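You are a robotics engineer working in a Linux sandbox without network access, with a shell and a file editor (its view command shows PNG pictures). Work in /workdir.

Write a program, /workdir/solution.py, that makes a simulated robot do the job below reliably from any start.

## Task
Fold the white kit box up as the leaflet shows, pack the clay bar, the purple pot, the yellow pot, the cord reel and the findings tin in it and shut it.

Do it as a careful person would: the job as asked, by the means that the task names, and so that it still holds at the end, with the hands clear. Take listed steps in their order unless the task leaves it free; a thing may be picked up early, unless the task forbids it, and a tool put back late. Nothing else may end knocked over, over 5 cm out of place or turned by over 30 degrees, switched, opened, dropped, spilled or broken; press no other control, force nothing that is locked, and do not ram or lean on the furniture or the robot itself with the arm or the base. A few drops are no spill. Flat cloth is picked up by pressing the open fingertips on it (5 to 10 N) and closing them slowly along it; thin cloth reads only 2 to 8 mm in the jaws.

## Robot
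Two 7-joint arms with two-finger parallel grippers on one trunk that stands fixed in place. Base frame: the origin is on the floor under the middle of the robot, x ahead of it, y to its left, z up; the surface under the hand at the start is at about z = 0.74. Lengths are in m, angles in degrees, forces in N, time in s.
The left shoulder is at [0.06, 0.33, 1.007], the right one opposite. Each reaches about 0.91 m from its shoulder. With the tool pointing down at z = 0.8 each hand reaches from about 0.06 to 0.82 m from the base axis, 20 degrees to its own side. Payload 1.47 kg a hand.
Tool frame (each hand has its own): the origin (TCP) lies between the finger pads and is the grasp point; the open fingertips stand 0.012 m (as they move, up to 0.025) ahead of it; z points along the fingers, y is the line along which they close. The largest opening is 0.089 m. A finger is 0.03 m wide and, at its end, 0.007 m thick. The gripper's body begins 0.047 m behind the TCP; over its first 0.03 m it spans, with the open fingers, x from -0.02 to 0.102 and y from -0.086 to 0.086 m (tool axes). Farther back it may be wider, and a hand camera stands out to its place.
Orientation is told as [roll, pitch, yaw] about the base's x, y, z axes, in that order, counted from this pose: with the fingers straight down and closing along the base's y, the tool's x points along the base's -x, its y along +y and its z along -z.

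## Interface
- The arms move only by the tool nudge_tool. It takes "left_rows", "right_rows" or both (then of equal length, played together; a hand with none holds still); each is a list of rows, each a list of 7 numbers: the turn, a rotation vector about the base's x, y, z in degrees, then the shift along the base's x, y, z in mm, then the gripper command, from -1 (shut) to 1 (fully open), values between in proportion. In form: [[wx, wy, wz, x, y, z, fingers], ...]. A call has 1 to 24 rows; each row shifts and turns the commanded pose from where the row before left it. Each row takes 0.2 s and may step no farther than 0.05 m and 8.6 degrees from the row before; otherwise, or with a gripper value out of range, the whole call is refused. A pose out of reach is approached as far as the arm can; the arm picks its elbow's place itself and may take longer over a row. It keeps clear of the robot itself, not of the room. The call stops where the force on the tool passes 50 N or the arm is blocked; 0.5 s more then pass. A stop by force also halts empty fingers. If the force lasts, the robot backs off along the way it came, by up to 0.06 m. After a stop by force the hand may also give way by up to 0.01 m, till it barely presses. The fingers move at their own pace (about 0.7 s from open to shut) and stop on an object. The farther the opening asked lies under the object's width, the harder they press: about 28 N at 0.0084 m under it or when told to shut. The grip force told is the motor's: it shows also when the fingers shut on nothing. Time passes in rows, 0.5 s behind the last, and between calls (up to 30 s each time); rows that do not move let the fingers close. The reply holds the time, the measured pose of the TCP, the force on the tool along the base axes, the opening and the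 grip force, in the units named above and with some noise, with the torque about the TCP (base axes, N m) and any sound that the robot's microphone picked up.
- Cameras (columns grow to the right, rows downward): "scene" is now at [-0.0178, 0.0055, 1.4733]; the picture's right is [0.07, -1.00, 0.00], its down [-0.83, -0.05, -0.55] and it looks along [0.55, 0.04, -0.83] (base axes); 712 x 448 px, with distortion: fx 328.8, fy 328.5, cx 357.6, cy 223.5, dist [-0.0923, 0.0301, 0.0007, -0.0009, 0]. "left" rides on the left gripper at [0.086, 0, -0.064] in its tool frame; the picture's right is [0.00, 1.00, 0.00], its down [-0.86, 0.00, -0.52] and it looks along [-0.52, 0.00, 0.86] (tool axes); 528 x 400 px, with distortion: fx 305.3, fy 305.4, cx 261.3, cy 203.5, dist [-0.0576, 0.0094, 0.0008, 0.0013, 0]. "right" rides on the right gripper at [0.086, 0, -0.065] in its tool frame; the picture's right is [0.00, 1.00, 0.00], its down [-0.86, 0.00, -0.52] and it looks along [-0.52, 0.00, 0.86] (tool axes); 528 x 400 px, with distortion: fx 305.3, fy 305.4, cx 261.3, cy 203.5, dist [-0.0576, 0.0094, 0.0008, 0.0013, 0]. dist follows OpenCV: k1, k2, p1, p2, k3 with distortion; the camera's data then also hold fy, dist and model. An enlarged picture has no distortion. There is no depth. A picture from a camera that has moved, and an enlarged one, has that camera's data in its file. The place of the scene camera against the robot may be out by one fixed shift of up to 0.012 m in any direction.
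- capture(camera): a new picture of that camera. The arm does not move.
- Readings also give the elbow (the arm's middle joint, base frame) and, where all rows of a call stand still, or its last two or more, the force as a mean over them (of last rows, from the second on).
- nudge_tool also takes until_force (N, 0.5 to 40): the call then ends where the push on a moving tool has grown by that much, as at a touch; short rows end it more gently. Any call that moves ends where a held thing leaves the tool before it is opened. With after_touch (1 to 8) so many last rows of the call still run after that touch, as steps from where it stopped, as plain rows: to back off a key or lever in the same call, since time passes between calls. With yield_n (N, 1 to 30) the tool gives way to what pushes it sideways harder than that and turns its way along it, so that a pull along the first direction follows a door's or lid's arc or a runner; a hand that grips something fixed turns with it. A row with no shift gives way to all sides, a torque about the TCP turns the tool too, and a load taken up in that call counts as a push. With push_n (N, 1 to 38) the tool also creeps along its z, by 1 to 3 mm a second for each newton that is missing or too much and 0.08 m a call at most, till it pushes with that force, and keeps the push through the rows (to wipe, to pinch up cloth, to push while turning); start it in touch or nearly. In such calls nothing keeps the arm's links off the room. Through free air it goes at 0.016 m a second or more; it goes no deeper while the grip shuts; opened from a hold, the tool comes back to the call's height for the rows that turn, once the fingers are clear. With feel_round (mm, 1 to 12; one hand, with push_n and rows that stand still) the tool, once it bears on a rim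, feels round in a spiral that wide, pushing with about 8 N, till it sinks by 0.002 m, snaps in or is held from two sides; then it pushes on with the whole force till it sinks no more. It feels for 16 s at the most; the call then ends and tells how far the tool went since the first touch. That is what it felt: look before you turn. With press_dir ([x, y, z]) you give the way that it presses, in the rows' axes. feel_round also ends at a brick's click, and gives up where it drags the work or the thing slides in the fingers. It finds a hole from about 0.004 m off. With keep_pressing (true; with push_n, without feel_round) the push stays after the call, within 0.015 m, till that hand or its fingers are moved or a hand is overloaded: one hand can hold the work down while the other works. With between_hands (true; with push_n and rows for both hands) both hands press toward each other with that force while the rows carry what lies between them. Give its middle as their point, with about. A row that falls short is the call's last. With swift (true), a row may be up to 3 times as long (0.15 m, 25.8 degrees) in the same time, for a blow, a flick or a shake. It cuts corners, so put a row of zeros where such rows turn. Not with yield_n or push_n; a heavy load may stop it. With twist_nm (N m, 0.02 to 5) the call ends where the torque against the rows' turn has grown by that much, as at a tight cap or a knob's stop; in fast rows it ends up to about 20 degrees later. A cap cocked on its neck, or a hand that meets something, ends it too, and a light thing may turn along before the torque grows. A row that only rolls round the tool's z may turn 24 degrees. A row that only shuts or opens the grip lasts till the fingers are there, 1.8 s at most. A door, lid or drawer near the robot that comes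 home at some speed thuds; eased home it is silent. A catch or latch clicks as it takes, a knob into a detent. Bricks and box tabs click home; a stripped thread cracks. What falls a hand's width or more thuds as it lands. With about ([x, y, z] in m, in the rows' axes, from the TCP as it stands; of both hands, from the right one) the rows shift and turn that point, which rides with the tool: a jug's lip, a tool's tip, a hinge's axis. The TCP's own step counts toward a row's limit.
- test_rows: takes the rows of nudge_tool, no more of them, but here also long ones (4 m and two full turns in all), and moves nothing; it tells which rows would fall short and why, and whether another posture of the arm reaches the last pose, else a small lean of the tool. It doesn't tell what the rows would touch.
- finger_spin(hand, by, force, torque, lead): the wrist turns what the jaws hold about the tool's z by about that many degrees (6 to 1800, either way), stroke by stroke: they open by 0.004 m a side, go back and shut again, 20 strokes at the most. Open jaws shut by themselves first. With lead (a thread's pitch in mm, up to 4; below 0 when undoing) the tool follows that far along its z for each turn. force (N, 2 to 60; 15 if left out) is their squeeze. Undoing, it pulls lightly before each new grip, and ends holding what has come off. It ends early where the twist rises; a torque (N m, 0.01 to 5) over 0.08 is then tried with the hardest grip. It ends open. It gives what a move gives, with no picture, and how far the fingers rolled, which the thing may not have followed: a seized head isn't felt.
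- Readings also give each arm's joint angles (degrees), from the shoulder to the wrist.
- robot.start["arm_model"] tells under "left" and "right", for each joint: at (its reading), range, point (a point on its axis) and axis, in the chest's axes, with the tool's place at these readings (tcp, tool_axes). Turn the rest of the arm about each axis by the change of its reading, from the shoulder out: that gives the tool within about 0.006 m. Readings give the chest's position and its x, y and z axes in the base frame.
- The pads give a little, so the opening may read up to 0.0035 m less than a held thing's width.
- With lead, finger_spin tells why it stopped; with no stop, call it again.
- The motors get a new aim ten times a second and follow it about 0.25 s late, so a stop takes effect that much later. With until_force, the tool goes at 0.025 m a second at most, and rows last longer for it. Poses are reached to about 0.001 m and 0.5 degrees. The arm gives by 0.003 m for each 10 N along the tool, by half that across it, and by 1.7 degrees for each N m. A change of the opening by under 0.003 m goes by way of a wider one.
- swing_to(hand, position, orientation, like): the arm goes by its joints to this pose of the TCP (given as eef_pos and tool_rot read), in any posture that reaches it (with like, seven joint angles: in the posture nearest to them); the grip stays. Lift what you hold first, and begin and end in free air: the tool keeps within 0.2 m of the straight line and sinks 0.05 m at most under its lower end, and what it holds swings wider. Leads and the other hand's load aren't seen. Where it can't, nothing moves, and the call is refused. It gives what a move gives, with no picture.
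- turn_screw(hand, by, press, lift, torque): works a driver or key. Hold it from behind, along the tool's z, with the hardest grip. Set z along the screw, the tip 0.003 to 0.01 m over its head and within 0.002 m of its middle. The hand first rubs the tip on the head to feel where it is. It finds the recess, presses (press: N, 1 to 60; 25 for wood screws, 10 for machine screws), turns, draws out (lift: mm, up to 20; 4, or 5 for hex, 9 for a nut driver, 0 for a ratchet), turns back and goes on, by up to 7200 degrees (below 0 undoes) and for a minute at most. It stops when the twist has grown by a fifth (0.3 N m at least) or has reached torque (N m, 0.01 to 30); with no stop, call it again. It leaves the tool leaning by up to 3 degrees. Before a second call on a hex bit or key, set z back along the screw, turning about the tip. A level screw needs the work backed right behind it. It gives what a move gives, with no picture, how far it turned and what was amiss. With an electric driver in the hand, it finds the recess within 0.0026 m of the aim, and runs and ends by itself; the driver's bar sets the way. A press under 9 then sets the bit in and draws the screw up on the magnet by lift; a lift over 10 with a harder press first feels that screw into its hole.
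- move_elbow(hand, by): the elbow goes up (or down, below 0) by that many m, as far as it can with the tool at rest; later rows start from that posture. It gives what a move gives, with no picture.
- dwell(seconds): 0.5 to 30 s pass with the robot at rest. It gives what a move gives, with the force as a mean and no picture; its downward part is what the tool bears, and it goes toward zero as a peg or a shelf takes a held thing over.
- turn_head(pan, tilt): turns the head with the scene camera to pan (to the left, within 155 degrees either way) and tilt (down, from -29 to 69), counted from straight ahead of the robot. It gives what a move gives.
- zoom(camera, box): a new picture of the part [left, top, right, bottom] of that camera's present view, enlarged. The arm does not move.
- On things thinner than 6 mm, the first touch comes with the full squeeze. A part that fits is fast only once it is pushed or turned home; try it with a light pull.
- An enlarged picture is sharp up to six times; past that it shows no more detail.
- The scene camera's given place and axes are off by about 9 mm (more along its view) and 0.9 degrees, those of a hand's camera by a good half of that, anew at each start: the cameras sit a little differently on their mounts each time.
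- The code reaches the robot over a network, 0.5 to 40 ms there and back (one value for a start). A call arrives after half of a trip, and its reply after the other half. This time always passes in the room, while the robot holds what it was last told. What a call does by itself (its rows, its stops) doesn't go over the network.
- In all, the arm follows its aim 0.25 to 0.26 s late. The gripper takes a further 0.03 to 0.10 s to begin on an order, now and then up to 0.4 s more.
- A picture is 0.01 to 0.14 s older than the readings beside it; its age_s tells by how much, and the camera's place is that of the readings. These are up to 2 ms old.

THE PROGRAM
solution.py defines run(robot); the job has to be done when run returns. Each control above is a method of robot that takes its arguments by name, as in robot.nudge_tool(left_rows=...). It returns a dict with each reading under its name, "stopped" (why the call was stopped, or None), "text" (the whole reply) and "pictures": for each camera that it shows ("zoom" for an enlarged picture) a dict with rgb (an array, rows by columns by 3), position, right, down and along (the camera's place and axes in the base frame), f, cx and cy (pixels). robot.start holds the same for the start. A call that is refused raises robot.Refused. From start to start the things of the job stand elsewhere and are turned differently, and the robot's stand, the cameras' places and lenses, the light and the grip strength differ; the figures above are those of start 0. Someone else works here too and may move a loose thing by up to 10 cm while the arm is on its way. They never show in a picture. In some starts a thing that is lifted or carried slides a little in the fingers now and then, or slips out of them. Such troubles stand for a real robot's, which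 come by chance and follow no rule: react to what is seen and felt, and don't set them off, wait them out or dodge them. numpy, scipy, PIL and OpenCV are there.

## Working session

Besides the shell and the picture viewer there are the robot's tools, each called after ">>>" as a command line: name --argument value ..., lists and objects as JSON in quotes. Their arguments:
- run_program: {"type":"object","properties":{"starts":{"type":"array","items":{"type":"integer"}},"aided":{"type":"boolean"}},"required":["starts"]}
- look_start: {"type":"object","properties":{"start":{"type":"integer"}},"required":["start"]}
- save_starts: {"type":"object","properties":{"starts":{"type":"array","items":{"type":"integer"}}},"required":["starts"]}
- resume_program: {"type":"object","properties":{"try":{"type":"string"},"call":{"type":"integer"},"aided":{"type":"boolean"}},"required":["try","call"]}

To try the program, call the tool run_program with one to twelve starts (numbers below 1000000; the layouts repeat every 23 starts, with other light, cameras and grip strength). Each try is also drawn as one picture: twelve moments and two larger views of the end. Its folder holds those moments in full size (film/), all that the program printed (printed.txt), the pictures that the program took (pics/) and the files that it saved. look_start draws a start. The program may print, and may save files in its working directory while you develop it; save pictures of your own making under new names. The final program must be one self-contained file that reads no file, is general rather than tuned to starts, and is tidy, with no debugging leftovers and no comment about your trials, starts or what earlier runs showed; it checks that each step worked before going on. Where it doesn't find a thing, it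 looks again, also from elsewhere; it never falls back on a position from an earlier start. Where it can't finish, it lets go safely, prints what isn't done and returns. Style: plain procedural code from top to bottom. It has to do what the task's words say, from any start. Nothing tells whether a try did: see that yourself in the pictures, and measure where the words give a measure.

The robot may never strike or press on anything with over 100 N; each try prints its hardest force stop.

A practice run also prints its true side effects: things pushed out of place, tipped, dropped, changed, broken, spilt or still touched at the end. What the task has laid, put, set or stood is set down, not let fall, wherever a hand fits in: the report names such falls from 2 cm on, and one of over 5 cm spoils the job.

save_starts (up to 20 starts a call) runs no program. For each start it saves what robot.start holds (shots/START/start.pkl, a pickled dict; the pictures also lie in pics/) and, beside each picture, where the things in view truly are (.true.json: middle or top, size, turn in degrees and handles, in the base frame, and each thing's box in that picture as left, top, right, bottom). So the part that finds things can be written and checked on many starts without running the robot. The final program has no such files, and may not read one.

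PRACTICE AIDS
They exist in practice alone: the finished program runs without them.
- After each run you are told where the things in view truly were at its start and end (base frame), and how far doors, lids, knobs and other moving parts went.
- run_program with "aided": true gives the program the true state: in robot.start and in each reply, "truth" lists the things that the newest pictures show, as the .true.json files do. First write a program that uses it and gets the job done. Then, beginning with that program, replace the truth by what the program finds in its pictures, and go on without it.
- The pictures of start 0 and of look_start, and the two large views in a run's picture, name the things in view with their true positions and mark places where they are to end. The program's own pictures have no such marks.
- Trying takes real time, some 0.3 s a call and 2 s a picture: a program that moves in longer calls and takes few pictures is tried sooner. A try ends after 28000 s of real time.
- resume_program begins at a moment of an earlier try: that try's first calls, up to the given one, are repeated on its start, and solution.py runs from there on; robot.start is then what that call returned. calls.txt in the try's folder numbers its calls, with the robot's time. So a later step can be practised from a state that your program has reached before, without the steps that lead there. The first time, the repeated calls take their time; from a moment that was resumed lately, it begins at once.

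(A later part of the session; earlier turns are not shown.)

```bash
cd /workdir; ls; wc -l src/*.py; cat tools/build.sh
```

```text
__pycache__
ends_091.png
lib0.py
lib1.py
lib2.py
lset.pkl
main.py
pics
probe.py
prog.py
prog_092.py
runs
shots
solution.py
src
src_bak_065
src_bak_084
src_bak_092
start0
states.pkl
steps1.py
steps2.py
tmp.png
tools
view
  125 src/dev.py
  253 src/p1.py
  391 src/p2.py
  248 src/p3.py
  141 src/p4.py
  233 src/p5.py
   51 src/p6.py
  336 src/p7.py
   68 src/p8.py
   86 src/p9.py
 1932 total
#!/bin/bash
cd /workdir; cat src/p[0-9].py > prog.py; cat prog.py src/dev.py > solution.py; python3 -c "import ast;ast.parse(open('/workdir/solution.py').read())"
```

```bash
cd /workdir; cat src/p1.py src/p2.py
```

```text
"""Fold the kit box, pack the five things in it and shut it.

Lengths are in mm, angles in degrees, forces in N. Unless a name says "world", places are in the box's frame:
the origin is on the table under the middle of the box's floor, x runs toward the lid and y to the left.
A hand's place is that of its fingertips. Its turn is (azimuth of its camera, lean toward +x, lean toward +y).
"""
from contextlib import suppress

import cv2
import numpy as np
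from scipy.optimize import least_squares
from scipy.spatial.transform import Rotation

UP = np.array([0.0, 0.0, 1.0])
TOOL_DOWN = np.diag([-1.0, 1.0, -1.0])
SIGN = {"left": 1, "right": -1}
OTHER = {"left": "right", "right": "left"}
ELBOW_UP = [0, -20, 10, 115, 0, 85, 10]
WRIST_REACH = 625

S = {}  # the robot, its last readings and all that has been found out so far


# ---------------------------------------------------------------- geometry

def sind(angle):
    return np.sin(np.radians(angle))


def cosd(angle):
    return np.cos(np.radians(angle))


def bearing(v):
    return np.degrees(np.arctan2(v[1], v[0]))


def wrapped(angle):
    return (angle + 180) % 360 - 180


def rotation(vector):
    return Rotation.from_rotvec(np.radians(vector)).as_matrix()


def about_z(angle):
    c, s = cosd(angle), sind(angle)
    return np.array([[c, -s, 0], [s, c, 0], [0, 0, 1]])


def to_world(points, box=None):
    x, y, yaw = S["box"] if box is None else box
    return np.asarray(points, float) @ about_z(yaw).T + (x, y, S["table"])


def to_box(points, box=None):
    x, y, yaw = S["box"] if box is None else box
    return (np.asarray(points, float) - (x, y, S["table"])) @ about_z(yaw)


def world_way(vector):
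    return (about_z(S["box"][2]) @ np.asarray(vector, float)).tolist()


def tool_axes(turn):
    return rotation([-turn[2], turn[1], 0]) @ about_z(turn[0] - 180) @ TOOL_DOWN


def tool_turn(axes):
    back = -axes[:, 2]
    lean = back[:2] / (np.hypot(*back[:2]) + 1e-12) * np.degrees(np.arccos(min(back[2], 1)))
    return np.array([bearing(rotation([lean[1], -lean[0], 0]) @ axes[:, 0]), *lean])


def tip_ahead(grip):
    return np.interp(grip, [-1, -0.5, 0, 0.5, 1], [24, 23.3, 21.5, 17.5, 11])


def shoulder(hand, box=None):
    """The hand's shoulder in the frame of the box, or of each of several poses of it."""
    x, y, yaw = np.transpose(S["box"] if box is None else box)
    x, y = 60 - x, 330 * SIGN[hand] - y
    return np.stack([x * cosd(yaw) + y * sind(yaw), y * cosd(yaw) - x * sind(yaw), 0 * x + 1007 - S["table"]], -1)


def stretch(hand, place, turn, box=None):
    """How much farther from the shoulder the wrist would be than is comfortable."""
    along = tool_axes(turn)[:, 2]
    arm = shoulder(hand, box) - (np.asarray(place, float) - 271 * along)
    return np.hypot(arm @ along, np.linalg.norm(np.cross(arm, along), axis=-1) - 76) - WRIST_REACH


def within_reach(hand, place, turn):
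    """The turn, leant toward the shoulder as far as the place demands."""
    turn = np.array(turn, float)
    home = (shoulder(hand) - place)[:2]
    for _ in range(80):
        if stretch(hand, place, turn) <= 0 or np.linalg.norm(turn[1:]) > 47:
            break
        turn[1:] += home / np.linalg.norm(home)
    return turn


# ---------------------------------------------------------------- moving

def opening(hand):
    return S["now"][hand + "_width"] * 1000


def world_tool(hand):
    """The tool's origin and axes in the world."""
    axes = Rotation.from_euler("xyz", S["now"][hand + "_tool_rot"], degrees=True).as_matrix() @ TOOL_DOWN
    return np.array(S["now"][hand + "_eef_pos"]) * 1000, axes


def tip(hand):
    origin, axes = world_tool(hand)
    return to_box(origin + axes[:, 2] * tip_ahead(opening(hand) / 44.5 - 1))


def turn_of(hand):
    return tool_turn(about_z(-S["box"][2]) @ world_tool(hand)[1])


def lowest_corner(hand):
    """How far a corner of the shut, leaning fingers lies under the middle of their tips."""
    return abs(world_tool(hand)[1][2, :2]) @ (15.5, 6.2)


def force(hand):
    return about_z(-S["box"][2]) @ S["now"][hand + "_contact_force"]


def pause(seconds):
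    S["now"] = S["robot"].dwell(seconds=seconds)


def play(rows, **options):
    """Play rows for one or both hands. Tells whether they ended at a touch."""
    if "press_dir" in options:
        options["press_dir"] = world_way(options["press_dir"])
    for first in range(0, len(next(iter(rows.values()))), 24):
        part = {hand + "_rows": [world_way(row[:3]) + world_way(row[3:6]) + [float(row[6])]
                                 for row in rows[hand][first:first + 24]] for hand in rows}
        reply = S["now"] = S["robot"].nudge_tool(**part, **options)
        S["clicks"] += reply["text"].count("click")
        if reply["stopped"] and "as much as was asked" in reply["stopped"]:
            return True
        if reply["stopped"]:
            raise RuntimeError(reply["stopped"])
        if "out of reach" in reply["text"]:
            raise RuntimeError("a place was out of reach")
    return False


def shift(hand, way, rows=1, grip=None, **options):
    """Shift the hand from where it was last told to be."""
    if grip is not None:
        S["grip"][hand] = grip
    return play({hand: [[0, 0, 0, *np.divide(way, rows), S["grip"][hand]]] * rows}, **options)


def move(hand, *path, grip=None, step=40, **options):
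    """Move through places (x, y, z), each of which may be followed by a turn. The camera never passes the arm."""
    if grip is not None:
        S["grip"][hand] = grip
    grip = S["grip"][hand]
    place, turn = tip(hand), turn_of(hand)
    home = bearing(shoulder(hand) - place)
    turn[0] = home + (turn[0] - home) % 360
    ahead, axes = tip_ahead(opening(hand) / 44.5 - 1), tool_axes(turn)
    origin = place - axes[:, 2] * ahead
    rows = []
    for point in path:
        goal = np.array(point[:3], float)
        aim = within_reach(hand, goal, point[3:] if len(point) > 3 else turn)
        home += wrapped(bearing(shoulder(hand) - goal) - home)
        aim[0] = home + (aim[0] - home) % 360
        swing = np.linalg.norm(aim - turn)
        length = np.linalg.norm(goal - place) + abs(tip_ahead(grip) - ahead) / 2 + 4
        count = int(np.ceil(max(length / step, swing / 8)))
        for part in np.arange(1, count + 1) / count:
            new_axes = tool_axes(turn + (aim - turn) * part)
            new_origin = place + (goal - place) * part - new_axes[:, 2] * (ahead + (tip_ahead(grip) - ahead) * part)
            spin = Rotation.from_matrix(new_axes @ axes.T).as_rotvec(degrees=True)
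            rows.append([*spin, *(new_origin - origin), grip])
            origin, axes = new_origin, new_axes
        place, turn, ahead = goal, aim, tip_ahead(grip)
    return play({hand: rows}, **options)


def wandering(hand):
    """How far the elbow has turned sideways, out of the upright plane of the arm."""
    joints = S["now"][hand + "_joint angles"]
    return abs(joints[0] - joints[2])


def right_the_elbow(hand):
    joints = np.array(S["now"][hand + "_joint angles"])
    joints[[0, 2]] = (joints[0] + joints[2]) / 2
    with suppress(S["robot"].Refused):
        S["now"] = S["robot"].swing_to(hand=hand, position=S["now"][hand + "_eef_pos"],
                                       orientation=S["now"][hand + "_tool_rot"], like=joints.tolist())


def travel(hand, place, turn, grip=-1, height=85):
    """Go up, across and down to a place. An elbow that has wandered sideways is first brought back."""
    x, y, z = tip(hand)
    above = (x, y, max(z, height))
    across = (place[0], place[1], max(place[2], height))
    wandered = wandering(hand) > 32
    if z < height - 5 and (wandered or grip != S["grip"][hand]):
        move(hand, above)
    if wandered:
        right_the_elbow(hand)
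    move(hand, above, above, (*across, *turn), across, place, grip=grip)


def park(hand, aside=0):
    """Raise a hand in front of its shoulder, where it hides nothing and leaves room for the other one."""
    place = to_box((545, 300 * SIGN[hand] + aside, 1080))
    if np.linalg.norm(tip(hand) - place) > 30:
        cross_to(hand, (*place, -S["box"][2], 0, 0))
    if wandering(hand) > 20:
        right_the_elbow(hand)


def park_both():
    for hand in sorted(SIGN, key=lambda hand: SIGN[hand] * world_tool(hand)[0][1]):
        park(hand)


def make_way(hand):
    """Park the other hand. If the box lies to the right, the right hand goes out as far for the left one."""
    park(OTHER[hand], aside=min(S["box"][1], 0) if hand == "left" else 0)


def stand_by(hand):
    """Wait beside the box, out of the head's line of sight and so far out that the elbow stays over the shoulder."""
    place = S["box"][:2] + about_z(bearing(S["box"]))[:2, 1] * 215 * SIGN[hand]
    while hand == "right" and np.linalg.norm(place - (60, -330)) < 430:
        place *= 1.02
    travel(hand, to_box((*place, S["table"] + 170)), (-S["box"][2], 0, 0), height=110)


def raise_arms():
    """Bring both arms high over the table, with their elbows up."""
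    for hand, s in SIGN.items():
        x, y, z = tip(hand)
        move(hand, (x, y, z + 20), (max(x, 430), s * min(s * y, 290), 370), grip=-1)
    for hand, s in SIGN.items():
        S["now"] = S["robot"].swing_to(hand=hand, position=[0.43, 0.3 * s, 1.12], orientation=[0, 0, 180],
                                       like=ELBOW_UP)


# ---------------------------------------------------------------- the card

def mirrored(half):
    return half + [(x, -y) for x, y in reversed(half)]


def ring(outline, spacing=20):
    corners = np.array(outline, float)
    return np.concatenate([np.linspace(a, b, int(np.linalg.norm(b - a) / spacing) + 1, endpoint=False)
                           for a, b in zip(corners, np.roll(corners, -1, 0))])


def cut_card():
    """Each panel as it lies flat: what it hangs on, a point of its crease, the way out from there, its outline."""
    panels = {
        "floor": (None, (0, 0), (1, 0), mirrored([(-76.6, 89), (76.6, 89)])),
        "front": ("floor", (-76.6, 0), (-1, 0), mirrored([(-125.8, 90.5), (-76.6, 90.5)])),
        "rim": ("front", (-125.8, 0), (-1, 0), mirrored([(-132.6, 86), (-125.8, 86)])),
        "inner": ("rim", (-132.6, 0), (-1, 0), mirrored([(-179.5, 31), (-182.5, 33), (-182.5, 65), (-179.5, 67),
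                                                         (-179.5, 83.3), (-132.6, 86)])),
        "back": ("floor", (76.6, 0), (1, 0), mirrored([(76.6, 89.5), (125.8, 89.5)])),
        "lid": ("back", (125.8, 0), (1, 0), mirrored([(125.8, 84.5), (268, 84.5)])),
        "flap": ("lid", (268, 0), (1, 0), mirrored([(268, 80), (308, 69)])),
    }
    for side, s in SIGN.items():
        for name, parent, crease, way, outline in (
                ("side", "floor", (0, 89), (0, s), [(-73.3, 89), (-73.3, 138.2), (73.3, 138.2), (73.3, 89)]),
                ("front ear", side + " side", (-73.3, 0), (-1, 0),
                 [(-73.3, 92), (-133, 92), (-133, 126.5), (-113, 136.5), (-73.3, 136.5)]),
                ("back ear", side + " side", (73.3, 0), (1, 0),
                 [(73.3, 92), (129.5, 92), (129.5, 126.5), (109.5, 136.5), (73.3, 136.5)]),
                ("wing", "lid", (0, 84.5), (0, s),
                 [(131.5, 84.5), (137, 98.5), (148.5, 109.5), (161, 118), (178, 125.7), (246, 125.7), (263, 84.5)])):
            panels[side + " " + name] = (parent, (crease[0], s * crease[1]), way, [(x, s * y) for x, y in outline])
    return panels


PANELS = cut_card()


def inside(outline, points):
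    """Which of the points lie within the outline."""
    x, y = points[..., 0], points[..., 1]
    odd = np.zeros(x.shape, bool)
    for (x0, y0), (x1, y1) in zip(outline, outline[1:] + outline[:1]):
        if y0 != y1:
            odd ^= ((y0 > y) != (y1 > y)) & (x < x0 + (y - y0) * (x1 - x0) / (y1 - y0))
    return odd


def edge_marks(name):
    """Points along a flat panel's cut edges, and the way out of the card at each."""
    outline = PANELS[name][3]
    points, ways = [], []
    for a, b in zip(np.array(outline), np.roll(outline, -1, 0)):
        length = np.linalg.norm(b - a)
        out = np.array([b[1] - a[1], a[0] - b[0]]) / length
        if inside(outline, (a + b) / 2 + out / 2):
            out = -out
        for along in np.arange(2 + (length - 4) % 4 / 2, length - 1.9, 4):
            point = a + (b - a) * along / length
            if not any(inside(other[3], point + out / 2) for other in PANELS.values()):
                points.append([*point, 0])
                ways.append([*out, 0])
    return np.array(points).reshape(-1, 3), np.array(ways).reshape(-1, 3)


MARKS = {name: edge_marks(name) for name in PANELS}
BROW = np.linspace((-125.7, -78, 0), (-125.7, 78, 0), 40)  # the crease that shows as an edge once the rim is on top


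def panel_frames(folds):
    """For each panel, the turn and shift that take it from flat to folded."""
    frames = {}
    for name, (parent, crease, way, _) in PANELS.items():
        axes, origin = frames.get(parent, (np.eye(3), np.zeros(3)))
        fold = rotation(np.array([way[1], -way[0], 0]) * folds[name])
        pivot = np.array([*crease, 1.5])
        frames[name] = (axes @ fold, origin + axes @ (pivot - fold @ pivot))
    return frames


# ---------------------------------------------------------------- pictures

def arm_shapes():
    """Both arms as rods (one end, the other, radius) in the world."""
    rods = []
    for hand in SIGN:
        origin, axes = world_tool(hand)
        x, y, z = axes.T
        wide = opening(hand) / 2
        elbow, root = np.array(S["now"][hand + "_elbow"]) * 1000, to_world(shoulder(hand))
        rods += [(hand, origin + 22 * z + s * wide * y, origin - 30 * z + s * wide * y, 22) for s in (1, -1)]
        rods += [(hand, origin - 45 * z - (25 + wide) * y, origin - 45 * z + (25 + wide) * y, 32),
                 (hand, origin - 70 * z, origin - 70 * z + 85 * x, 35), (hand, origin - 90 * z, origin - 260 * z, 68),
                 (None, origin - 270 * z, elbow, 95), (None, elbow, root, 80), (None, root, root + 90 * UP, 125)]
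    return rods


def as_view(picture, camera):
    rods = [rod[1:] for rod in arm_shapes() if rod[0] != camera]
    if camera in SIGN:
        rods += [rod[1:] for rod in arm_shapes() if rod[0] == camera][:2]
    return {"camera": camera, "rgb": np.asarray(picture["rgb"], np.float32), "arms": rods,
            "origin": np.array(picture["position"]) * 1000,
            "axes": np.array([picture["right"], picture["down"], picture["along"]]).T,
            "focus": np.array([picture["f"], picture.get("fy", picture["f"])]),
            "middle": np.array([picture["cx"], picture["cy"]]), "lens": picture.get("dist", [0] * 5)}


def capture(camera):
    return as_view(S["robot"].capture(camera=camera)["pictures"][camera], camera)


def zoom(world_points):
    """An enlarged picture from the head that takes in these points."""
    pixels = project(S["overview"], world_points)
    height, width = S["overview"]["rgb"].shape[:2]
    low, high = pixels.min(0), pixels.max(0)
    half = np.array([width, height]) / 2 * np.clip(np.max((high - low) / (width, height)), 1 / 6, 1)
    middle = np.clip((low + high) / 2, half, (width, height) - half)
    box = [int(v) for v in (*(middle - half), *(middle + half))]
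    return as_view(S["robot"].zoom(camera="scene", box=box)["pictures"]["zoom"], "scene")


def eye(view):
    """The camera's place and axes in the world, corrected for how it sits on its mount."""
    error = S["mount"][view["camera"]]
    return view["origin"] + view["axes"] @ error[:3], view["axes"] @ rotation(error[3:])


def project(view, world_points):
    origin, axes = eye(view)
    local = (world_points - origin) @ axes
    x, y = (np.clip(local[..., k] / np.maximum(local[..., 2], 1), -1.6, 1.6) for k in (0, 1))
    k1, k2, p1, p2, k3 = view["lens"]
    r2 = x * x + y * y
    scale = 1 + r2 * (k1 + r2 * (k2 + r2 * k3))
    bent = np.stack([x * scale + 2 * p1 * x * y + p2 * (r2 + 2 * x * x),
                     y * scale + 2 * p2 * x * y + p1 * (r2 + 2 * y * y)], -1)
    return bent * view["focus"] + view["middle"]


def sample(image, pixels):
    u, v = pixels[..., 0].astype(np.float32), pixels[..., 1].astype(np.float32)
    return cv2.remap(image, u, v, cv2.INTER_LINEAR, borderMode=cv2.BORDER_REPLICATE)


def in_sight(view, world_points, bulk=1.0):
    """Which points are in the picture and not behind an arm. With less bulk the arms are taken to be slimmer."""
    origin = eye(view)[0]
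    pixels = project(view, world_points)
    free = np.all((pixels > 4) & (pixels < np.array(view["rgb"].shape[1::-1]) - 5), -1)
    rays = world_points - origin
    rays = rays / np.linalg.norm(rays, axis=-1, keepdims=True)
    for a, b, radius in view["arms"]:
        for part in np.linspace(0, 1, int(2 * np.linalg.norm(b - a) / radius) + 2):
            ball = a + (b - a) * part - origin
            along = np.maximum(rays @ ball, 0)
            free &= ball @ ball - along ** 2 > (bulk * radius) ** 2
    return free


def level_grid(centre, half, size, height):
    """World points on a level square, x along the columns and y along the rows."""
    steps = np.arange(-round(half / size), round(half / size) + 1) * size
    x, y = np.meshgrid(centre[0] + steps, centre[1] + steps)
    return np.stack([x, y, np.full(x.shape, S["table"] + height)], -1)


def from_above(view, grid):
    """The picture laid onto a level grid."""
    pixels = project(view, grid)
    middle = len(grid) // 2
    blur = 0.4 * np.linalg.norm(pixels[middle, middle + 1] - pixels[middle, middle])
    return sample(cv2.GaussianBlur(view["rgb"], (0, 0), max(blur, 0.3)), pixels)


# ---------------------------------------------------------------- seeing the box

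def card_edges(view, names, box, folds):
    """Where the camera sees these panels' cut edges: each a point, one 1 mm to its darker side and one 1 mm on.

    A panel that lies shows its outline against the table. One that stands shows the dark band of the cut itself.
    """
    frames = panel_frames(folds)
    camera = to_box(eye(view)[0], box)
    marks = []
    for name in names:
        axes, origin = frames[name]
        points, ways = MARKS[name]
        borders = [(points + 3 * UP, ways, ways)]
        if axes[2, 2] < 0.9:
            toward = (camera - origin) @ axes - points
            shown = np.sum(ways * toward, 1) > 0.3 * np.linalg.norm(toward, axis=1)
            borders = [(points[shown], ways[shown], UP), (points[shown] + 3 * UP, ways[shown], -UP)]
        if axes[2, 2] < -0.5 and name == "rim":
            out = np.tile([1.0, 0, 0], (len(BROW), 1))
            borders = [(BROW, out, out)]
        for at, out, dark in borders:
            marks += list(np.stack([at, at + dark, at + np.cross(UP, out), at + 3 * out], 1) @ axes.T + origin)
    marks = np.array(marks).reshape(-1, 4, 3)
    points = marks[:, 0]
    rays = (camera - points) / np.linalg.norm(camera - points, axis=1, keepdims=True)
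    seen = in_sight(view, to_world(points, box))
    for name, (axes, origin) in frames.items():
        start, way = (points - origin) @ axes, rays @ axes
        far = (1.5 - start[:, 2]) / np.where(abs(way[:, 2]) < 1e-6, 1e-6, way[:, 2])
        seen &= ~((far > 1) & inside(PANELS[name][3], start + way * far[:, None]))
        beside = (marks[:, 3] - origin) @ axes
        seen &= ~((abs(beside[:, 2] - 1.5) < 2.5) & inside(PANELS[name][3], beside))
    return marks[seen, :3]


def find_edges(view, world_marks, span):
    """Near each mark, where the picture falls from light to dark: that pixel, mm per pixel outward, the contrast."""
    pixels = project(view, world_marks)
    along = pixels[:, 2] - pixels[:, 0]
    along /= np.linalg.norm(along, axis=1, keepdims=True)
    out = along[:, ::-1] * (1, -1)
    out *= np.where(np.sum(out * (pixels[:, 1] - pixels[:, 0]), 1, keepdims=True) < 0, -1, 1)
    scale = view["focus"][0] / np.linalg.norm(world_marks[:, 0] - eye(view)[0], axis=1, keepdims=True)
    offsets = np.arange(-span - 2.5, span + 2.6, 0.25)
    line = pixels[:, :1] + (out * scale)[:, None] * offsets[:, None]
    blue = np.ascontiguousarray(view["rgb"][..., 2])
    profile = sum(sample(blue, line + (along * scale * k)[:, None]) for k in (-1.3, 0, 1.3)) / 3
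    profile = cv2.GaussianBlur(profile, (9, 1), 1.5)
    fall = (profile[:, :-8] - profile[:, 8:])[:, 5:-5]
    fall = fall / (np.maximum(profile[:, :-8], profile[:, 8:])[:, 5:-5].max(1, keepdims=True) + 20)
    offsets = offsets[9:-9]
    peak = np.argmax((fall * (1 - 0.4 * (offsets / span) ** 2))[:, 1:-1], 1) + 1
    before, at, after = (fall[np.arange(len(fall)), peak + k] for k in (-1, 0, 1))
    found = offsets[peak] + np.clip(0.125 * (after - before) / np.maximum(2 * at - before - after, 1e-6), -0.25, 0.25)
    return pixels[:, 0] + out * scale * found[:, None], out / scale, at


def match_edges(view, names, box, span):
    marks = card_edges(view, names, box, S["folds"])
    if len(marks) < 10:
        raise RuntimeError("the box is hidden")
    pixels, out, contrast = find_edges(view, to_world(marks, box), span)
    clear = contrast > 0.08
    return marks[clear, 0], pixels[clear], out[clear]


def misfit(view, match, box):
    points, pixels, out = match
    return np.sum((project(view, to_world(points, box)) - pixels) * out, 1)


def fit_box(view, names, box, spans):
    """The box's pose laid onto the picture's edges, and the share of them that agree, in the worse of its two axes."""
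    start = np.array(box, float)
    for span in spans:
        match = match_edges(view, names, box, span)
        box = least_squares(lambda pose: np.r_[misfit(view, match, pose), 0.1 * (pose - start)], box,
                            loss="cauchy", f_scale=span / 5).x
    marks = card_edges(view, names, box, S["folds"])
    agree = find_edges(view, to_world(marks, box), 2)[2] > 0.08
    along = (marks[:, 2] - marks[:, 0])[:, :2] ** 2
    return box, np.min((agree @ along + 3) / (along.sum(0) + 4))


def slopes(image):
    return np.stack(np.gradient(cv2.GaussianBlur(image, (0, 0), 1.2))[::-1], -1)


def search_box(view, centre, reach, yaws, size):
    """How well the box's outline can explain the picture within reach of a centre, and the pose that does so."""
    grid = level_grid(centre, reach + 400, size, 3)
    slope = slopes(np.log(from_above(view, grid) + 12) @ (-0.7, 0, 1))
    slope *= in_sight(view, grid)[..., None] / (np.linalg.norm(slope, axis=-1, keepdims=True) + 0.04)
    camera, half = eye(view)[0], round(400 / size)
    outlines = [np.insert(np.array(PANELS[name][3]), 2, 1.5, 1) @ axes.T + origin
                for name, (axes, origin) in panel_frames(S["folds"]).items()]
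    best = (-1, None)
    for yaw in yaws:
        shape = np.zeros((2 * half + 1,) * 2, np.uint8)
        for outline in outlines:
            rays = to_world(outline, (*centre[:2], yaw)) - camera
            flat = (camera + rays * (grid[0, 0, 2] - camera[2]) / rays[:, 2:])[:, :2] - centre[:2]
            cv2.fillPoly(shape, [np.int32(16 * (flat / size + half))], 1, shift=4)
        inward = slopes(np.float32(shape))
        scores = cv2.matchTemplate(np.float32(slope), inward / np.linalg.norm(inward, axis=-1).sum(), cv2.TM_CCORR)
        _, score, _, (column, row) = cv2.minMaxLoc(scores)
        if score > best[0]:
            best = (score, np.array([*grid[row + half, column + half, :2], yaw]))
    return best


def box_points():
    """Points along all edges and creases of the box as it is folded now."""
    rings = {name: ring(panel[3], 8) for name, panel in PANELS.items()}
    return np.concatenate([np.c_[rings[name], np.full(len(rings[name]), 1.5)] @ axes.T + origin
                           for name, (axes, origin) in panel_frames(S["folds"]).items()])


def box_picture(margin=25):
    points = to_world(box_points())
    return zoom(np.concatenate([points + margin * way for way in np.r_[np.eye(3), -np.eye(3)]]))


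def family(name):
    """A panel and all that hang on it."""
    return [name] + [member for child in PANELS if PANELS[child][0] == name for member in family(child)]


def measure_fold(view, name, angles, names, **others):
    """Find the angle of a panel's crease at which the named panels' edges fit the picture best. Gives that fit."""
    def fit(angle):
        marks = to_world(card_edges(view, names, S["box"], {**S["folds"], **others, name: angle}))
        if len(marks) < 3:
            return 0
        pixels, out, contrast = find_edges(view, marks, 2.5)
        error = np.sum((project(view, marks[:, 0]) - pixels) * out, 1)
        return np.sum(np.clip(contrast, 0, 0.25) * np.exp(-0.5 * error ** 2)) / (len(marks) + 10)

    rough = max(angles, key=fit)
    S["folds"][name] = max(rough + np.arange(-2, 2.1, 0.5), key=fit)
    return fit(S["folds"][name])


def look():
    """Find the box again by its steady panels, near where it was or else farther off. Gives the picture."""
    view = box_picture()
    box, share = fit_box(view, S["steady"], S["box"], (7, 4, 2))
    if share < 0.72:
        view = box_picture(130)
        rough = search_box(view, S["box"], 130, S["box"][2] + np.arange(-45, 46, 3), 4)[1]
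        for back in (0, 12, 24, -12):
            other, other_share = fit_box(view, S["steady"], (*to_world((-back, 0, 0), rough)[:2], rough[2]), (7, 4, 2))
            if other_share > share + 0.05:
                box, share = other, other_share
    if share < 0.5:
        raise RuntimeError("the box was lost from sight")
    S["box"] = box
    return view


def calibrate(views):
    """Find the flat card's pose and how each camera sits on its mount. Gives the pose that each picture shows."""
    def misfits(guess):
        S["box"] = guess[:3]
        S["mount"].update(zip(S["mount"], guess[3:].reshape(-1, 6)))
        belief = guess[3:].reshape(-1, 6) / (20, 20, 20, 2, 2, 2)
        return np.concatenate([misfit(view, match, S["box"]) for view, match in zip(views, matches)] + list(belief))

    poses = [search_box(view, S["box"], 55, S["box"][2] + np.arange(-5, 5.1, 1), 2.5)[1] for view in views]
    guess = np.r_[S["box"], np.zeros(18)]
    for spans in ((10, 7), (7, 4), (5, 3), (5, 3, 2)):
        matches = [match_edges(view, PANELS, fit_box(view, PANELS, pose, spans)[0], spans[-1])
                   for view, pose in zip(views, poses)]
        guess = least_squares(misfits, guess, loss="soft_l1", x_scale="jac").x
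        misfits(guess)
        poses = [S["box"]] * len(views)
    return np.array([fit_box(view, PANELS, S["box"], (7, 4, 2))[0] for view in views])


def find_box():
    """Look round for the flat card, feel how high the table is and fix the card's pose from several sides."""
    S["mount"] = {camera: np.zeros(6) for camera in ("scene", *SIGN)}
    for pan, tilt in ((-5, 52), (-45, 50), (35, 50), (-5, 35)):
        S["now"] = S["robot"].turn_head(pan=pan, tilt=tilt)
        score, S["box"] = search_box(capture("scene"), np.array([550, 9.0 * pan]), 400, range(-180, 180, 4), 5)
        if score > 0.35:
            break
    else:
        raise RuntimeError("the flat box was not found")
    S["now"] = S["robot"].turn_head(pan=bearing(S["box"]) - 8, tilt=52)
    park("right")
    S["overview"] = capture("scene")
    views = [box_picture(50)]
    for hand in SIGN:
        make_way(hand)
        for ahead, aside, swing in ((-70, 0, 90), (90, 0, 90), (10, -30, -90)):
            place = about_z(bearing(S["box"]) - S["box"][2]) @ (ahead, aside * SIGN[hand], 210)
            travel(hand, place, (swing * -SIGN[hand] - S["box"][2], 0, 0), grip=1)
            pause(0.5)
            views.append(capture(hand))
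        if hand == min(SIGN, key=lambda hand: stretch(hand, (0, 0, 0), (0, 0, 0))):
            travel(hand, (0, 0, 25), (0, 0, 0))
            if not shift(hand, (0, 0, -45), 20, until_force=3):
                raise RuntimeError("the table was not felt")
            S["table"] += tip(hand)[2] - lowest_corner(hand) - 3.2
        park(hand)
    views.append(box_picture(50))
    poses = calibrate(views)
    if np.abs(poses - S["box"]).max() > 6 or min(fit_box(views[k], PANELS, S["box"], (2,))[1] for k in (0, -1)) < 0.6:
        raise RuntimeError("the pictures of the flat box do not agree")
```

```bash
cd /workdir; cat src/p3.py src/p4.py
```

```text
# ---------------------------------------------------------------- seeing the things

WOOD, CARD = (165, 128, 78), (115, 110, 92)
THINGS = {  # length, width, height; size and colour of the patch on top; bands of colour, from and to which height
    "clay bar": ((70, 28, 22), (44, 27), (190, 178, 152), [(0, 22, (190, 160, 92))]),
    "purple pot": ((39, 39, 25), (33, 33), (102, 76, 135), [(0, 15, (115, 88, 140)), (15, 25, (42, 32, 32))]),
    "yellow pot": ((39, 39, 25), (33, 33), (205, 158, 28), [(0, 15, (200, 152, 45)), (15, 25, (45, 35, 22))]),
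    "cord reel": ((40, 40, 24), (30, 30), (58, 110, 68), [(0, 24, (175, 152, 105)), (2.5, 21.5, (30, 78, 48))]),
    "findings tin": ((44, 44, 20), (35, 35), (178, 165, 148), [(0, 20, (190, 183, 165))]),
}
LOOKALIKE = {"clay bar": "findings tin", "findings tin": "clay bar"}
TILTS = (0, 90, 180)  # upright; on its side, with its top toward its own y; upside down


def size_of(name, tilt=None):
    """A thing's length, width and height as it lies."""
    length, width, height = THINGS[name][0]
    return (length, height, width) if (S["tilt"][name] if tilt is None else tilt) == 90 else (length, width, height)


def tones(rgb):
    """Brightness and two hues, in which light and colour cast are mere offsets."""
    red, green, blue = np.moveaxis(np.log(np.asarray(rgb, np.float32) + 20), -1, 0)
    return np.stack([0.7 * green, 2.5 * (red - green), 1.5 * (blue - green)], -1).astype(np.float32)


def slices(name, tilt, ground):
    """A thing as level slices, the lowest first: each its depth under the top, shift along y, extent and colour."""
    _, patch, patch_colour, bands = THINGS[name]
    length, width, height = size_of(name, tilt)
    parts = []
    if length == height:
        if name == "findings tin":  # its upright faces mirror the ground
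            bands = [(0, width, ground), (2, width - 2, (150, 138, 122))]
        for drop in np.linspace(height - 1, 1, 14):
            chord, patch_chord = 2 * np.sqrt((np.square([length / 2, patch[0] / 2]) - (drop - height / 2) ** 2).clip(0))
            strips = [(chord, *band) for band in bands] + [(patch_chord, width - 2, width, patch_colour)]
            parts += [(drop, (low + high - width) / 2, (long, high - low), np.multiply(colour, 1 - drop / height / 2))
                      for long, low, high, colour in strips if long]
        return parts
    for drop in np.linspace(height, 0, 8):
        level = {0: height - drop, 90: 0, 180: drop}[tilt]
        colour = [colour for low, high, colour in bands if low <= level <= high][-1]
        side = np.multiply(ground if name == "findings tin" else colour, 0.57)
        parts.append((drop, 0, (length, width), side if drop else colour))
    return parts if tilt else parts + [(0, 0, patch, patch_colour)]


def likeness(name, tilt, yaw, slant, ground, size):
    """How a thing looks on a level grid through its widest part, seen at a slant, and how much each cell counts."""
    length, width, height = size_of(name, tilt)
    steps = np.arange(-round((length / 2 + 9) / size), round((length / 2 + 9) / size) + 1) * size
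    grid, slant = (way @ about_z(yaw)[:2, :2] for way in (np.stack(np.meshgrid(steps, steps), -1), slant))
    widest = height / 2 if length == height else 0

    def outside(drop, aside, extent):
        local = abs(grid - slant * (drop - widest) - (0, aside))
        if length == width:
            return np.linalg.norm(local, axis=-1) - extent[0] / 2
        return np.maximum(local[..., 0] - extent[0] / 2, local[..., 1] - extent[1] / 2)

    image = np.zeros((*grid.shape[:2], 3)) + ground
    for *shape, colour in slices(name, tilt, ground):
        image += (colour - image) * np.clip(0.5 - outside(*shape) / size, 0, 1)[..., None]
    weight = np.clip(1.5 - outside(widest, 0, (length, width + widest / 2)) / 4.5, 0, 1)
    return tones(cv2.GaussianBlur(image, (0, 0), 0.8)), np.float32(weight / weight.sum())


def thing_scores(view, name, tilt, centre, reach, size):
    """Over a level grid round a world point: how well the thing fits at each place, and at which yaw."""
    length, width, height = size_of(name, tilt)
    ground, floor = (CARD, 3) if in_tray(centre) else (WOOD, 0)
    rim, level = round((length / 2 + 9) / size), height / 2 if length == height else height
    grid = level_grid(centre, (round(reach / size) + rim) * size, size, floor + level)
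    image = tones(cv2.GaussianBlur(from_above(view, grid), (0, 0), 0.6))
    grid = grid[rim:-rim, rim:-rim]
    ray = eye(view)[0] - grid[len(grid) // 2, len(grid) // 2]
    yaws = np.arange(0, 360, 12) if length == height else np.arange(0, 180 if length != width else 1, 4 * size)
    scores = []
    for yaw in yaws:
        shape, weight = likeness(name, tilt, yaw, ray[:2] / (ray[2] + level), ground, size)
        shape -= np.tensordot(weight, shape, 2)
        strength = np.sum(weight[..., None] * shape ** 2)
        spread = np.sum(cv2.filter2D(image ** 2, -1, weight) - cv2.filter2D(image, -1, weight) ** 2, -1)
        overlap = cv2.matchTemplate(image, weight[..., None] * shape, cv2.TM_CCORR)
        scores.append(overlap / np.sqrt(strength * np.maximum(spread[rim:-rim, rim:-rim], 0.4 * strength)))
    return grid, np.max(scores, 0) * in_sight(view, grid, 0.75), yaws[np.argmax(scores, 0)]


def vacant(name, view, world_points):
    """Which places are in the tray or on open table and hold no other thing. Elsewhere much looks like a toppled one."""
    outline = cv2.convexHull(np.float32(project(view, to_world(box_points()))))[:, 0].tolist()
    free = ~inside(outline, project(view, world_points))
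    free &= (charted("room", world_points) > 8) & (charted("ledge", world_points) > 8)
    free |= in_tray(S["box"]) & np.all(abs(to_box(world_points)[..., :2]) < (50, 68), -1)
    return free & np.all([gap_to(other, world_points) > 8 for other in set(S["things"]) - {name}], 0)


def spot(view, name, tilt, centre, reach, size):
    """How well the thing fits at its best place within reach of a world point, and that place with its yaw."""
    grid, scores, yaws = thing_scores(view, name, tilt, centre, reach, size)
    if name in LOOKALIKE and reach > 15 and not tilt:
        rival = thing_scores(view, LOOKALIKE[name], 0, centre, reach, size)[1].astype(np.float32)
        scores *= scores > cv2.dilate(rival, np.ones((round(40 / size) | 1,) * 2))
    if tilt and reach > 15:
        scores *= vacant(name, view, grid)
    best = np.unravel_index(np.argmax(scores), scores.shape)
    return scores[best], np.array([*grid[best][:2], yaws[best]])


def in_tray(world_point):
    return S["folds"]["front"] > 80 and np.all(abs(to_box((*world_point[:2], 0))[:2]) < (75, 88))


def see_thing(name, centre, reach, view=None, sure=0.66, tilt=None):
    """Look closely for a thing near a world point, and then at how it lies. Tells whether it is there."""
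    view = view or zoom(level_grid(centre, reach + 45, reach + 45, 12).reshape(-1, 3))
    tilt = S["tilt"][name] if tilt is None else tilt
    score, place = spot(view, name, tilt, centre, reach, 2)
    if score <= sure:
        return False
    if tilt or score < 0.8:
        fits = {other: spot(view, name, other, place, 14, 2) for other in TILTS}
        tilt = max(TILTS, key=lambda other: fits[other][0] + 0.08 * (other == S["tilt"][name]))
        place = fits[tilt][1]
    S["tilt"][name], S["things"][name] = tilt, spot(view, name, tilt, place, 4, 0.8)[1]
    return True


def see_from_head(name, tilt=None):
    """Look for a thing where it last was, then in the tray, then all over the table."""
    tilt = S["tilt"][name] if tilt is None else tilt
    if name in S["things"] and see_thing(name, S["things"][name], 60, tilt=tilt):
        return True
    if in_tray(S["box"]) and see_thing(name, S["box"], 75, tilt=tilt):
        return True
    score, place = spot(capture("scene"), name, tilt, S["box"][:2] + (130, -80), 460, 3)
    return score > 0.45 and see_thing(name, place, 30, tilt=tilt)


def see_from_hand(name, tilt, x, y, azimuth):
    """Look for a thing from over a place, or as near as the arm gets, with the hand's camera toward an azimuth."""
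    place = np.array([x, y, 0.0])
    if charted("ledge", to_world(place)) < -120:
        return False
    hand = min(SIGN, key=lambda hand: stretch(hand, place, (0, 0, 0)))
    while stretch(hand, place, (0, 0, 0)) > 125:
        place[:2] += 0.01 * (shoulder(hand) - place)[:2]
    make_way(hand)
    S["grip"][hand] = 1
    cross_to(hand, (*place[:2], 160, azimuth, 0, 0))
    pause(0.5)
    view = capture(hand)
    park(hand)
    origin, axes = eye(view)
    score, place = spot(view, name, tilt, origin + axes[:, 2] * (S["table"] - origin[2]) / axes[2, 2], 190, 3)
    if score <= 0.45 or not see_thing(name, place, 20, view, tilt=tilt):
        return False
    if charted("open", place) < 0:
        chart_bare(place)
    return True


def find_thing(name):
    """Look with the head, then with the hands: where it last was, round the lid, in the tray. It may have toppled."""
    lookouts = [(170, -190, -90), (350, 0, 0), (170, 190, 90), (0, 0, 0), (400, -220, 0), (400, 160, 0), (-60, -190, 0)]
    if name in S["things"]:
        lookouts.insert(0, (*base_of(name)[:2] + (40, 0), 0))
    for tilt in sorted(TILTS, key=lambda tilt: tilt != S["tilt"][name]):
        if see_from_head(name, tilt) or any(see_from_hand(name, tilt, *lookout) for lookout in lookouts):
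            return
    raise RuntimeError(f"the {name} was not found")


def distance_to(cells):
    return 4 * cv2.distanceTransform(np.uint8(cells == 0), cv2.DIST_L2, 5)


def chart_table(view):
    """Map the way to the table's edge and to whatever else stands on it, how high that may rise and what it hides."""
    grid = level_grid(S["box"][:2] + (60, -40), 560, 4, 0)
    tone = tones(from_above(view, grid))
    local, seen = to_box(grid), in_sight(view, grid)
    card = np.any([inside(panel[3], local) for panel in PANELS.values()], 0)
    from_card = distance_to(card)
    round_card = tone[(from_card > 12) & (from_card < 60) & seen]
    wood = np.median(round_card[round_card[:, 0] > np.median(round_card[:, 0])], 0)
    white = np.median(tone[card & seen], 0)
    woody = (tone[..., 1:] - white[1:]) @ (wood - white)[1:] / np.sum((wood - white)[1:] ** 2)
    bare = np.uint8(seen & (woody > 0.55) & (tone[..., 0] > wood[0] - 0.45))
    bare = cv2.morphologyEx(bare, cv2.MORPH_OPEN, np.ones((2, 2))) > 0
    parts = cv2.connectedComponents(np.uint8(bare | (from_card < 12)))[1]
    top = np.zeros(bare.shape, np.uint8)
    cv2.fillConvexPoly(top, cv2.convexHull(cv2.findNonZero(np.uint8(bare & (parts == np.median(parts[card]))))), 1)
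    ledge = distance_to(top == 0) - distance_to(top)
    known = from_card < 12
    for name, height in ((name, height) for name in S["things"] for height in (0, 25)):
        known |= gap_to(name, grid + (eye(view)[0] - grid) * height / (eye(view)[0][2] - S["table"])) < 14
    pale = (tone[..., 0] > wood[0] - 0.2) & (woody < 0.4)
    clutter = seen & ~bare & ~known & ((ledge > 20) | (ledge > -80) & pale)
    room = distance_to(cv2.morphologyEx(np.uint8(clutter), cv2.MORPH_OPEN, np.ones((4, 4))))
    free = bare | known
    S["chart"] = {"corner": grid[0, 0, :2], "eye": eye(view)[0], "ledge": ledge, "room": room,
                  "rise": 1.5 * (distance_to(free) - room), "open": distance_to(~free) - distance_to(free)}


def chart_bare(world_point):
    """A thing stands at this place, which is hidden from the head: so the table round it is bare."""
    chart = S["chart"]
    away = np.linalg.norm(4 * np.indices(chart["rise"].shape).T + chart["corner"] - world_point[:2], axis=-1)
    chart.update(rise=np.minimum(chart["rise"], 1.5 * (away - 45)), room=np.maximum(chart["room"], 80 - away))


def charted(kind, world_points):
    chart = S["chart"][kind]
    cells = np.clip(np.round((world_points[..., :2] - S["chart"]["corner"]) / 4).astype(int), 0, len(chart) - 1)
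    return chart[cells[..., 1], cells[..., 0]]


def headroom(world_points):
    """How clear points in the air are of the table's clutter: by being high enough or in front of bare table."""
    if "chart" not in S:
        return np.full(len(world_points), np.inf)
    head, height = S["chart"]["eye"], world_points[:, 2] - S["table"]
    nearer = np.maximum(1 - height / (head[2] - S["table"]), 0.1)
    behind = head + (world_points - head) / nearer[:, None]
    return np.maximum((height - charted("rise", world_points)) / 1.8, 0.7 * nearer * charted("open", behind))


def gap_to(name, world_points):
    """How far the points are from a thing's outline."""
    (length, width, _), (x, y, yaw) = size_of(name), S["things"][name]
    local = abs((world_points[..., :2] - (x, y)) @ about_z(yaw)[:2, :2])
    if length == width:
        return np.linalg.norm(local, axis=-1) - length / 2
    return np.linalg.norm(np.maximum(local - (length / 2, width / 2), 0), axis=-1)


def survey():
    """Find the things and chart the table. A thing that only a hand's camera finds must not count as clutter."""
    missing = [name for name in THINGS if not see_from_head(name)]
    chart_table(capture("scene"))
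    for name in missing:
        with suppress(RuntimeError):
            find_thing(name)
            chart_table(capture("scene"))


# ---------------------------------------------------------------- placing the box

# For each stage: the card's outline, where fingertips come down beside it, what has to lie on the table,
# the right wrist's place nearest to the robot, and the farthest places, each with the hands that may go there.
STAGES = {
    "tray": {
        "outline": ring(mirrored([(-182, 84), (-133, 86), (-133, 137), (129, 137), (132, 88), (176, 126), (247, 126),
                                  (268, 82), (308, 69)])),
        "fingers": mirrored([(-205, 0), (-190, 0), (-120, 132), (-8, 156), (8, 156), (120, 132)]),
        "resting": mirrored([(-165, 50), (-90, 100), (90, 100)]),
        "wrist": (-275, 0, 0),
        "needs": [[("left", (50, 15, 3), (0, 15, 0))], [("left", (74, 0, 55), (0, 0, 0))],
                  [("left", (120, 78, 11), (0, 0, 15))], [("right", (120, -78, 11), (0, 0, -15))],
                  [("right", (0, -60, 3), (0, 0, 0))], [("right", (-40, -20, 40), (90, 0, -15))]]},
    "lid": {
        "outline": ring(mirrored([(-79, 91), (126, 90), (176, 126), (247, 126), (268, 82), (308, 69)])),
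        "fingers": mirrored([(-110, 0), (200, 144), (220, 144), (325, 30)]),
        "resting": mirrored([(-62, 72), (62, 72), (205, 50)]),
        "wrist": (-73, 0, 0),
        "needs": [[("left", (325, 25, 50), (-90, 0, 10)), ("right", (325, -25, 50), (90, 0, -10))],
                  [("left", (205, 40, 3), (0, 0, 0))], [("right", (205, -40, 3), (0, 0, 0))],
                  [("right", (210, -82, 70), (0, 15, 0))], [("right", (260, 0, 90), (90, 0, -10))]]},
}
SPINE = [(x, 0) for x in range(0, 181, 30)]


def laid_at(points, boxes):
    """Points of the box's frame in the world, for each of several poses."""
    x, y = np.array(points, float).T
    c, s = cosd(boxes[:, 2:]), sind(boxes[:, 2:])
    return np.stack([boxes[:, :1] + c * x - s * y, boxes[:, 1:2] + s * x + c * y], -1)


def swept(stage, boxes):
    """The outline on its way to each of the poses."""
    return np.concatenate([laid_at(stage["outline"], S["box"] + (boxes - S["box"]) * part)
                           for part in (0.25, 0.5, 0.75, 1)], 1)


def crowding(name, stage, boxes):
    """How deep a thing would reach into the room that the box and the fingers need at each pose."""
    needs = ((6, swept(stage, boxes)), (21, laid_at(stage["fingers"], boxes)), (70, laid_at(SPINE, boxes)))
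    return np.max([np.max(room - gap_to(name, points), 1) for room, points in needs], 0).clip(0)


def loose_things():
    return [name for name in S["things"] if name not in S["packed"] and not in_tray(S["things"][name])]


def in_the_way():
    """The things that have been moved to where the card or the fingers are to go."""
    if not loose_things():
        return []
    places = {name: np.array([*S["things"][name][:2], S["table"] + 20]) for name in loose_things()}
    view = zoom(np.concatenate([level_grid(place, 45, 45, 12).reshape(-1, 3) for place in places.values()]))
    moved = [name for name, place in places.items()
             if in_sight(view, place[None])[0] and not see_thing(name, place, 10, view, 0.5) and see_from_head(name)]
    return [name for name in moved if crowding(name, STAGES[S["stage"]], S["box"][None]) > 2]


def hemmed_in(name):
    """Whether a thing lies so close to the box that the fingers cannot take it."""
    near = gap_to(name, laid_at(SPINE, S["box"][None])).min() < 130
    return near and not in_tray(S["things"][name]) and plan_grip(name)[1] < 3


def best_pose(stage, movable, stuck):
    """Where the box should lie: on the table, within both hands' reach, clear of all else and not far off."""
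    x, y, yaw = S["box"]
    boxes = np.stack(np.meshgrid(x + np.arange(-260, 61, 10), y + np.arange(-200, 101, 10),
                                 yaw + np.arange(-60, 61, 4), indexing="ij"), -1).reshape(-1, 3)
    cost = 0.04 * np.linalg.norm((boxes - S["box"]) * (1, 1, 2), axis=1) + 3 * np.any(boxes != S["box"], 1)
    cost += 1.5 * (bearing(boxes.T).clip(max=0) - boxes[:, 2]).clip(0)
    cost += 0.8 * (boxes[:, 2] - 22).clip(0) + 8 * (boxes[:, 2] - 46).clip(0)  # turned farther, the arms would cross
    cost += (240 - np.linalg.norm((shoulder("right", boxes) - stage["wrist"])[:, :2], axis=1)).clip(0)
    cost += 3 * np.max(14 - charted("ledge", laid_at(stage["resting"], boxes)), 1).clip(0)
    for ways in stage["needs"]:
        cost += np.min([stretch(*way, boxes) for way in ways], 0).clip(0)
    for name in stuck:
        cost += 3 * np.max(150 - gap_to(name, laid_at(SPINE, boxes)), 1).clip(0)
    good = np.argsort(cost)[:3000]
    boxes, cost = boxes[good], cost[good]
    cost += 10 * np.max(15 - charted("room", swept(stage, boxes)), 1).clip(0)
    cost += 3 * np.max(45 - charted("room", laid_at(stage["fingers"], boxes)), 1).clip(0)
    for name in movable:
        depth = crowding(name, stage, boxes)
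        cost += np.minimum(3 * depth, 25 + 0.2 * depth)
    return boxes[np.argmin(cost)]


def slide_box(goal):
    """Take the box by a wall that stands and draw it to a pose."""
    hand, place, turn = "right", np.array([-73.0, 0, 25]), (90, 0, 0)
    if S["stage"] == "tray":
        lean = 90 - S["folds"]["left side"]
        hand, place, turn = "left", np.array([0, 89 + 24 * sind(lean), 24 * cosd(lean)]), (0, 0, lean)
    back = -tool_axes(turn)[:, 2]
    travel(hand, place + 45 * back, turn, grip=-0.1, height=110)
    look()
    if np.linalg.norm(tip(hand) - place - 45 * back) > 15:
        raise RuntimeError("the box has moved")
    move(hand, (*(place + 45 * back), *turn), place, step=15)
    shift(hand, (0, 0, 0), grip=-0.85 if S["stage"] == "lid" else -1)
    held, turn = tip(hand), turn_of(hand)
    path = []
    for pose in np.linspace(S["box"], goal, 5)[1:]:
        spin = pose[2] - S["box"][2]
        path.append((*to_box(to_world(held, pose)), turn[0] + spin, *(about_z(spin)[:2, :2] @ turn[1:])))
    move(hand, *path, step=15)
    S["box"] = goal.copy()
    shift(hand, (0, 0, 0), grip=-0.1)
    shift(hand, 60 * back, 3)
    stand_by(hand)
    look()


def place_box(stage):
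    """Bring the box to a good pose for a stage of the work. Things in its way are stood aside first."""
    S.update(stage=stage, placed=None)
    for name in set(THINGS) - set(S["packed"]):
        see_from_head(name)
    stuck = [name for name in loose_things() if hemmed_in(name)]
    movable = [name for name in loose_things() if name not in stuck]
    goal = best_pose(STAGES[stage], movable, stuck)
    for name in movable:
        if crowding(name, STAGES[stage], goal[None]) > 2:
            pick_up(name)
            stand_aside(goal)
    if np.linalg.norm((goal - S["box"]) * (1, 1, 3)) > 9:
        slide_box(goal)
    if np.linalg.norm((goal - S["box"]) * (1, 1, 3)) > 20:
        raise RuntimeError("the box did not slide into reach")
    S["placed"] = goal


def clear_the_way():
    """Before a fold: place the box anew if a thing has been put in the way."""
    if S["stage"] and (S["placed"] is None or in_the_way()):
        place_box(S["stage"])
```

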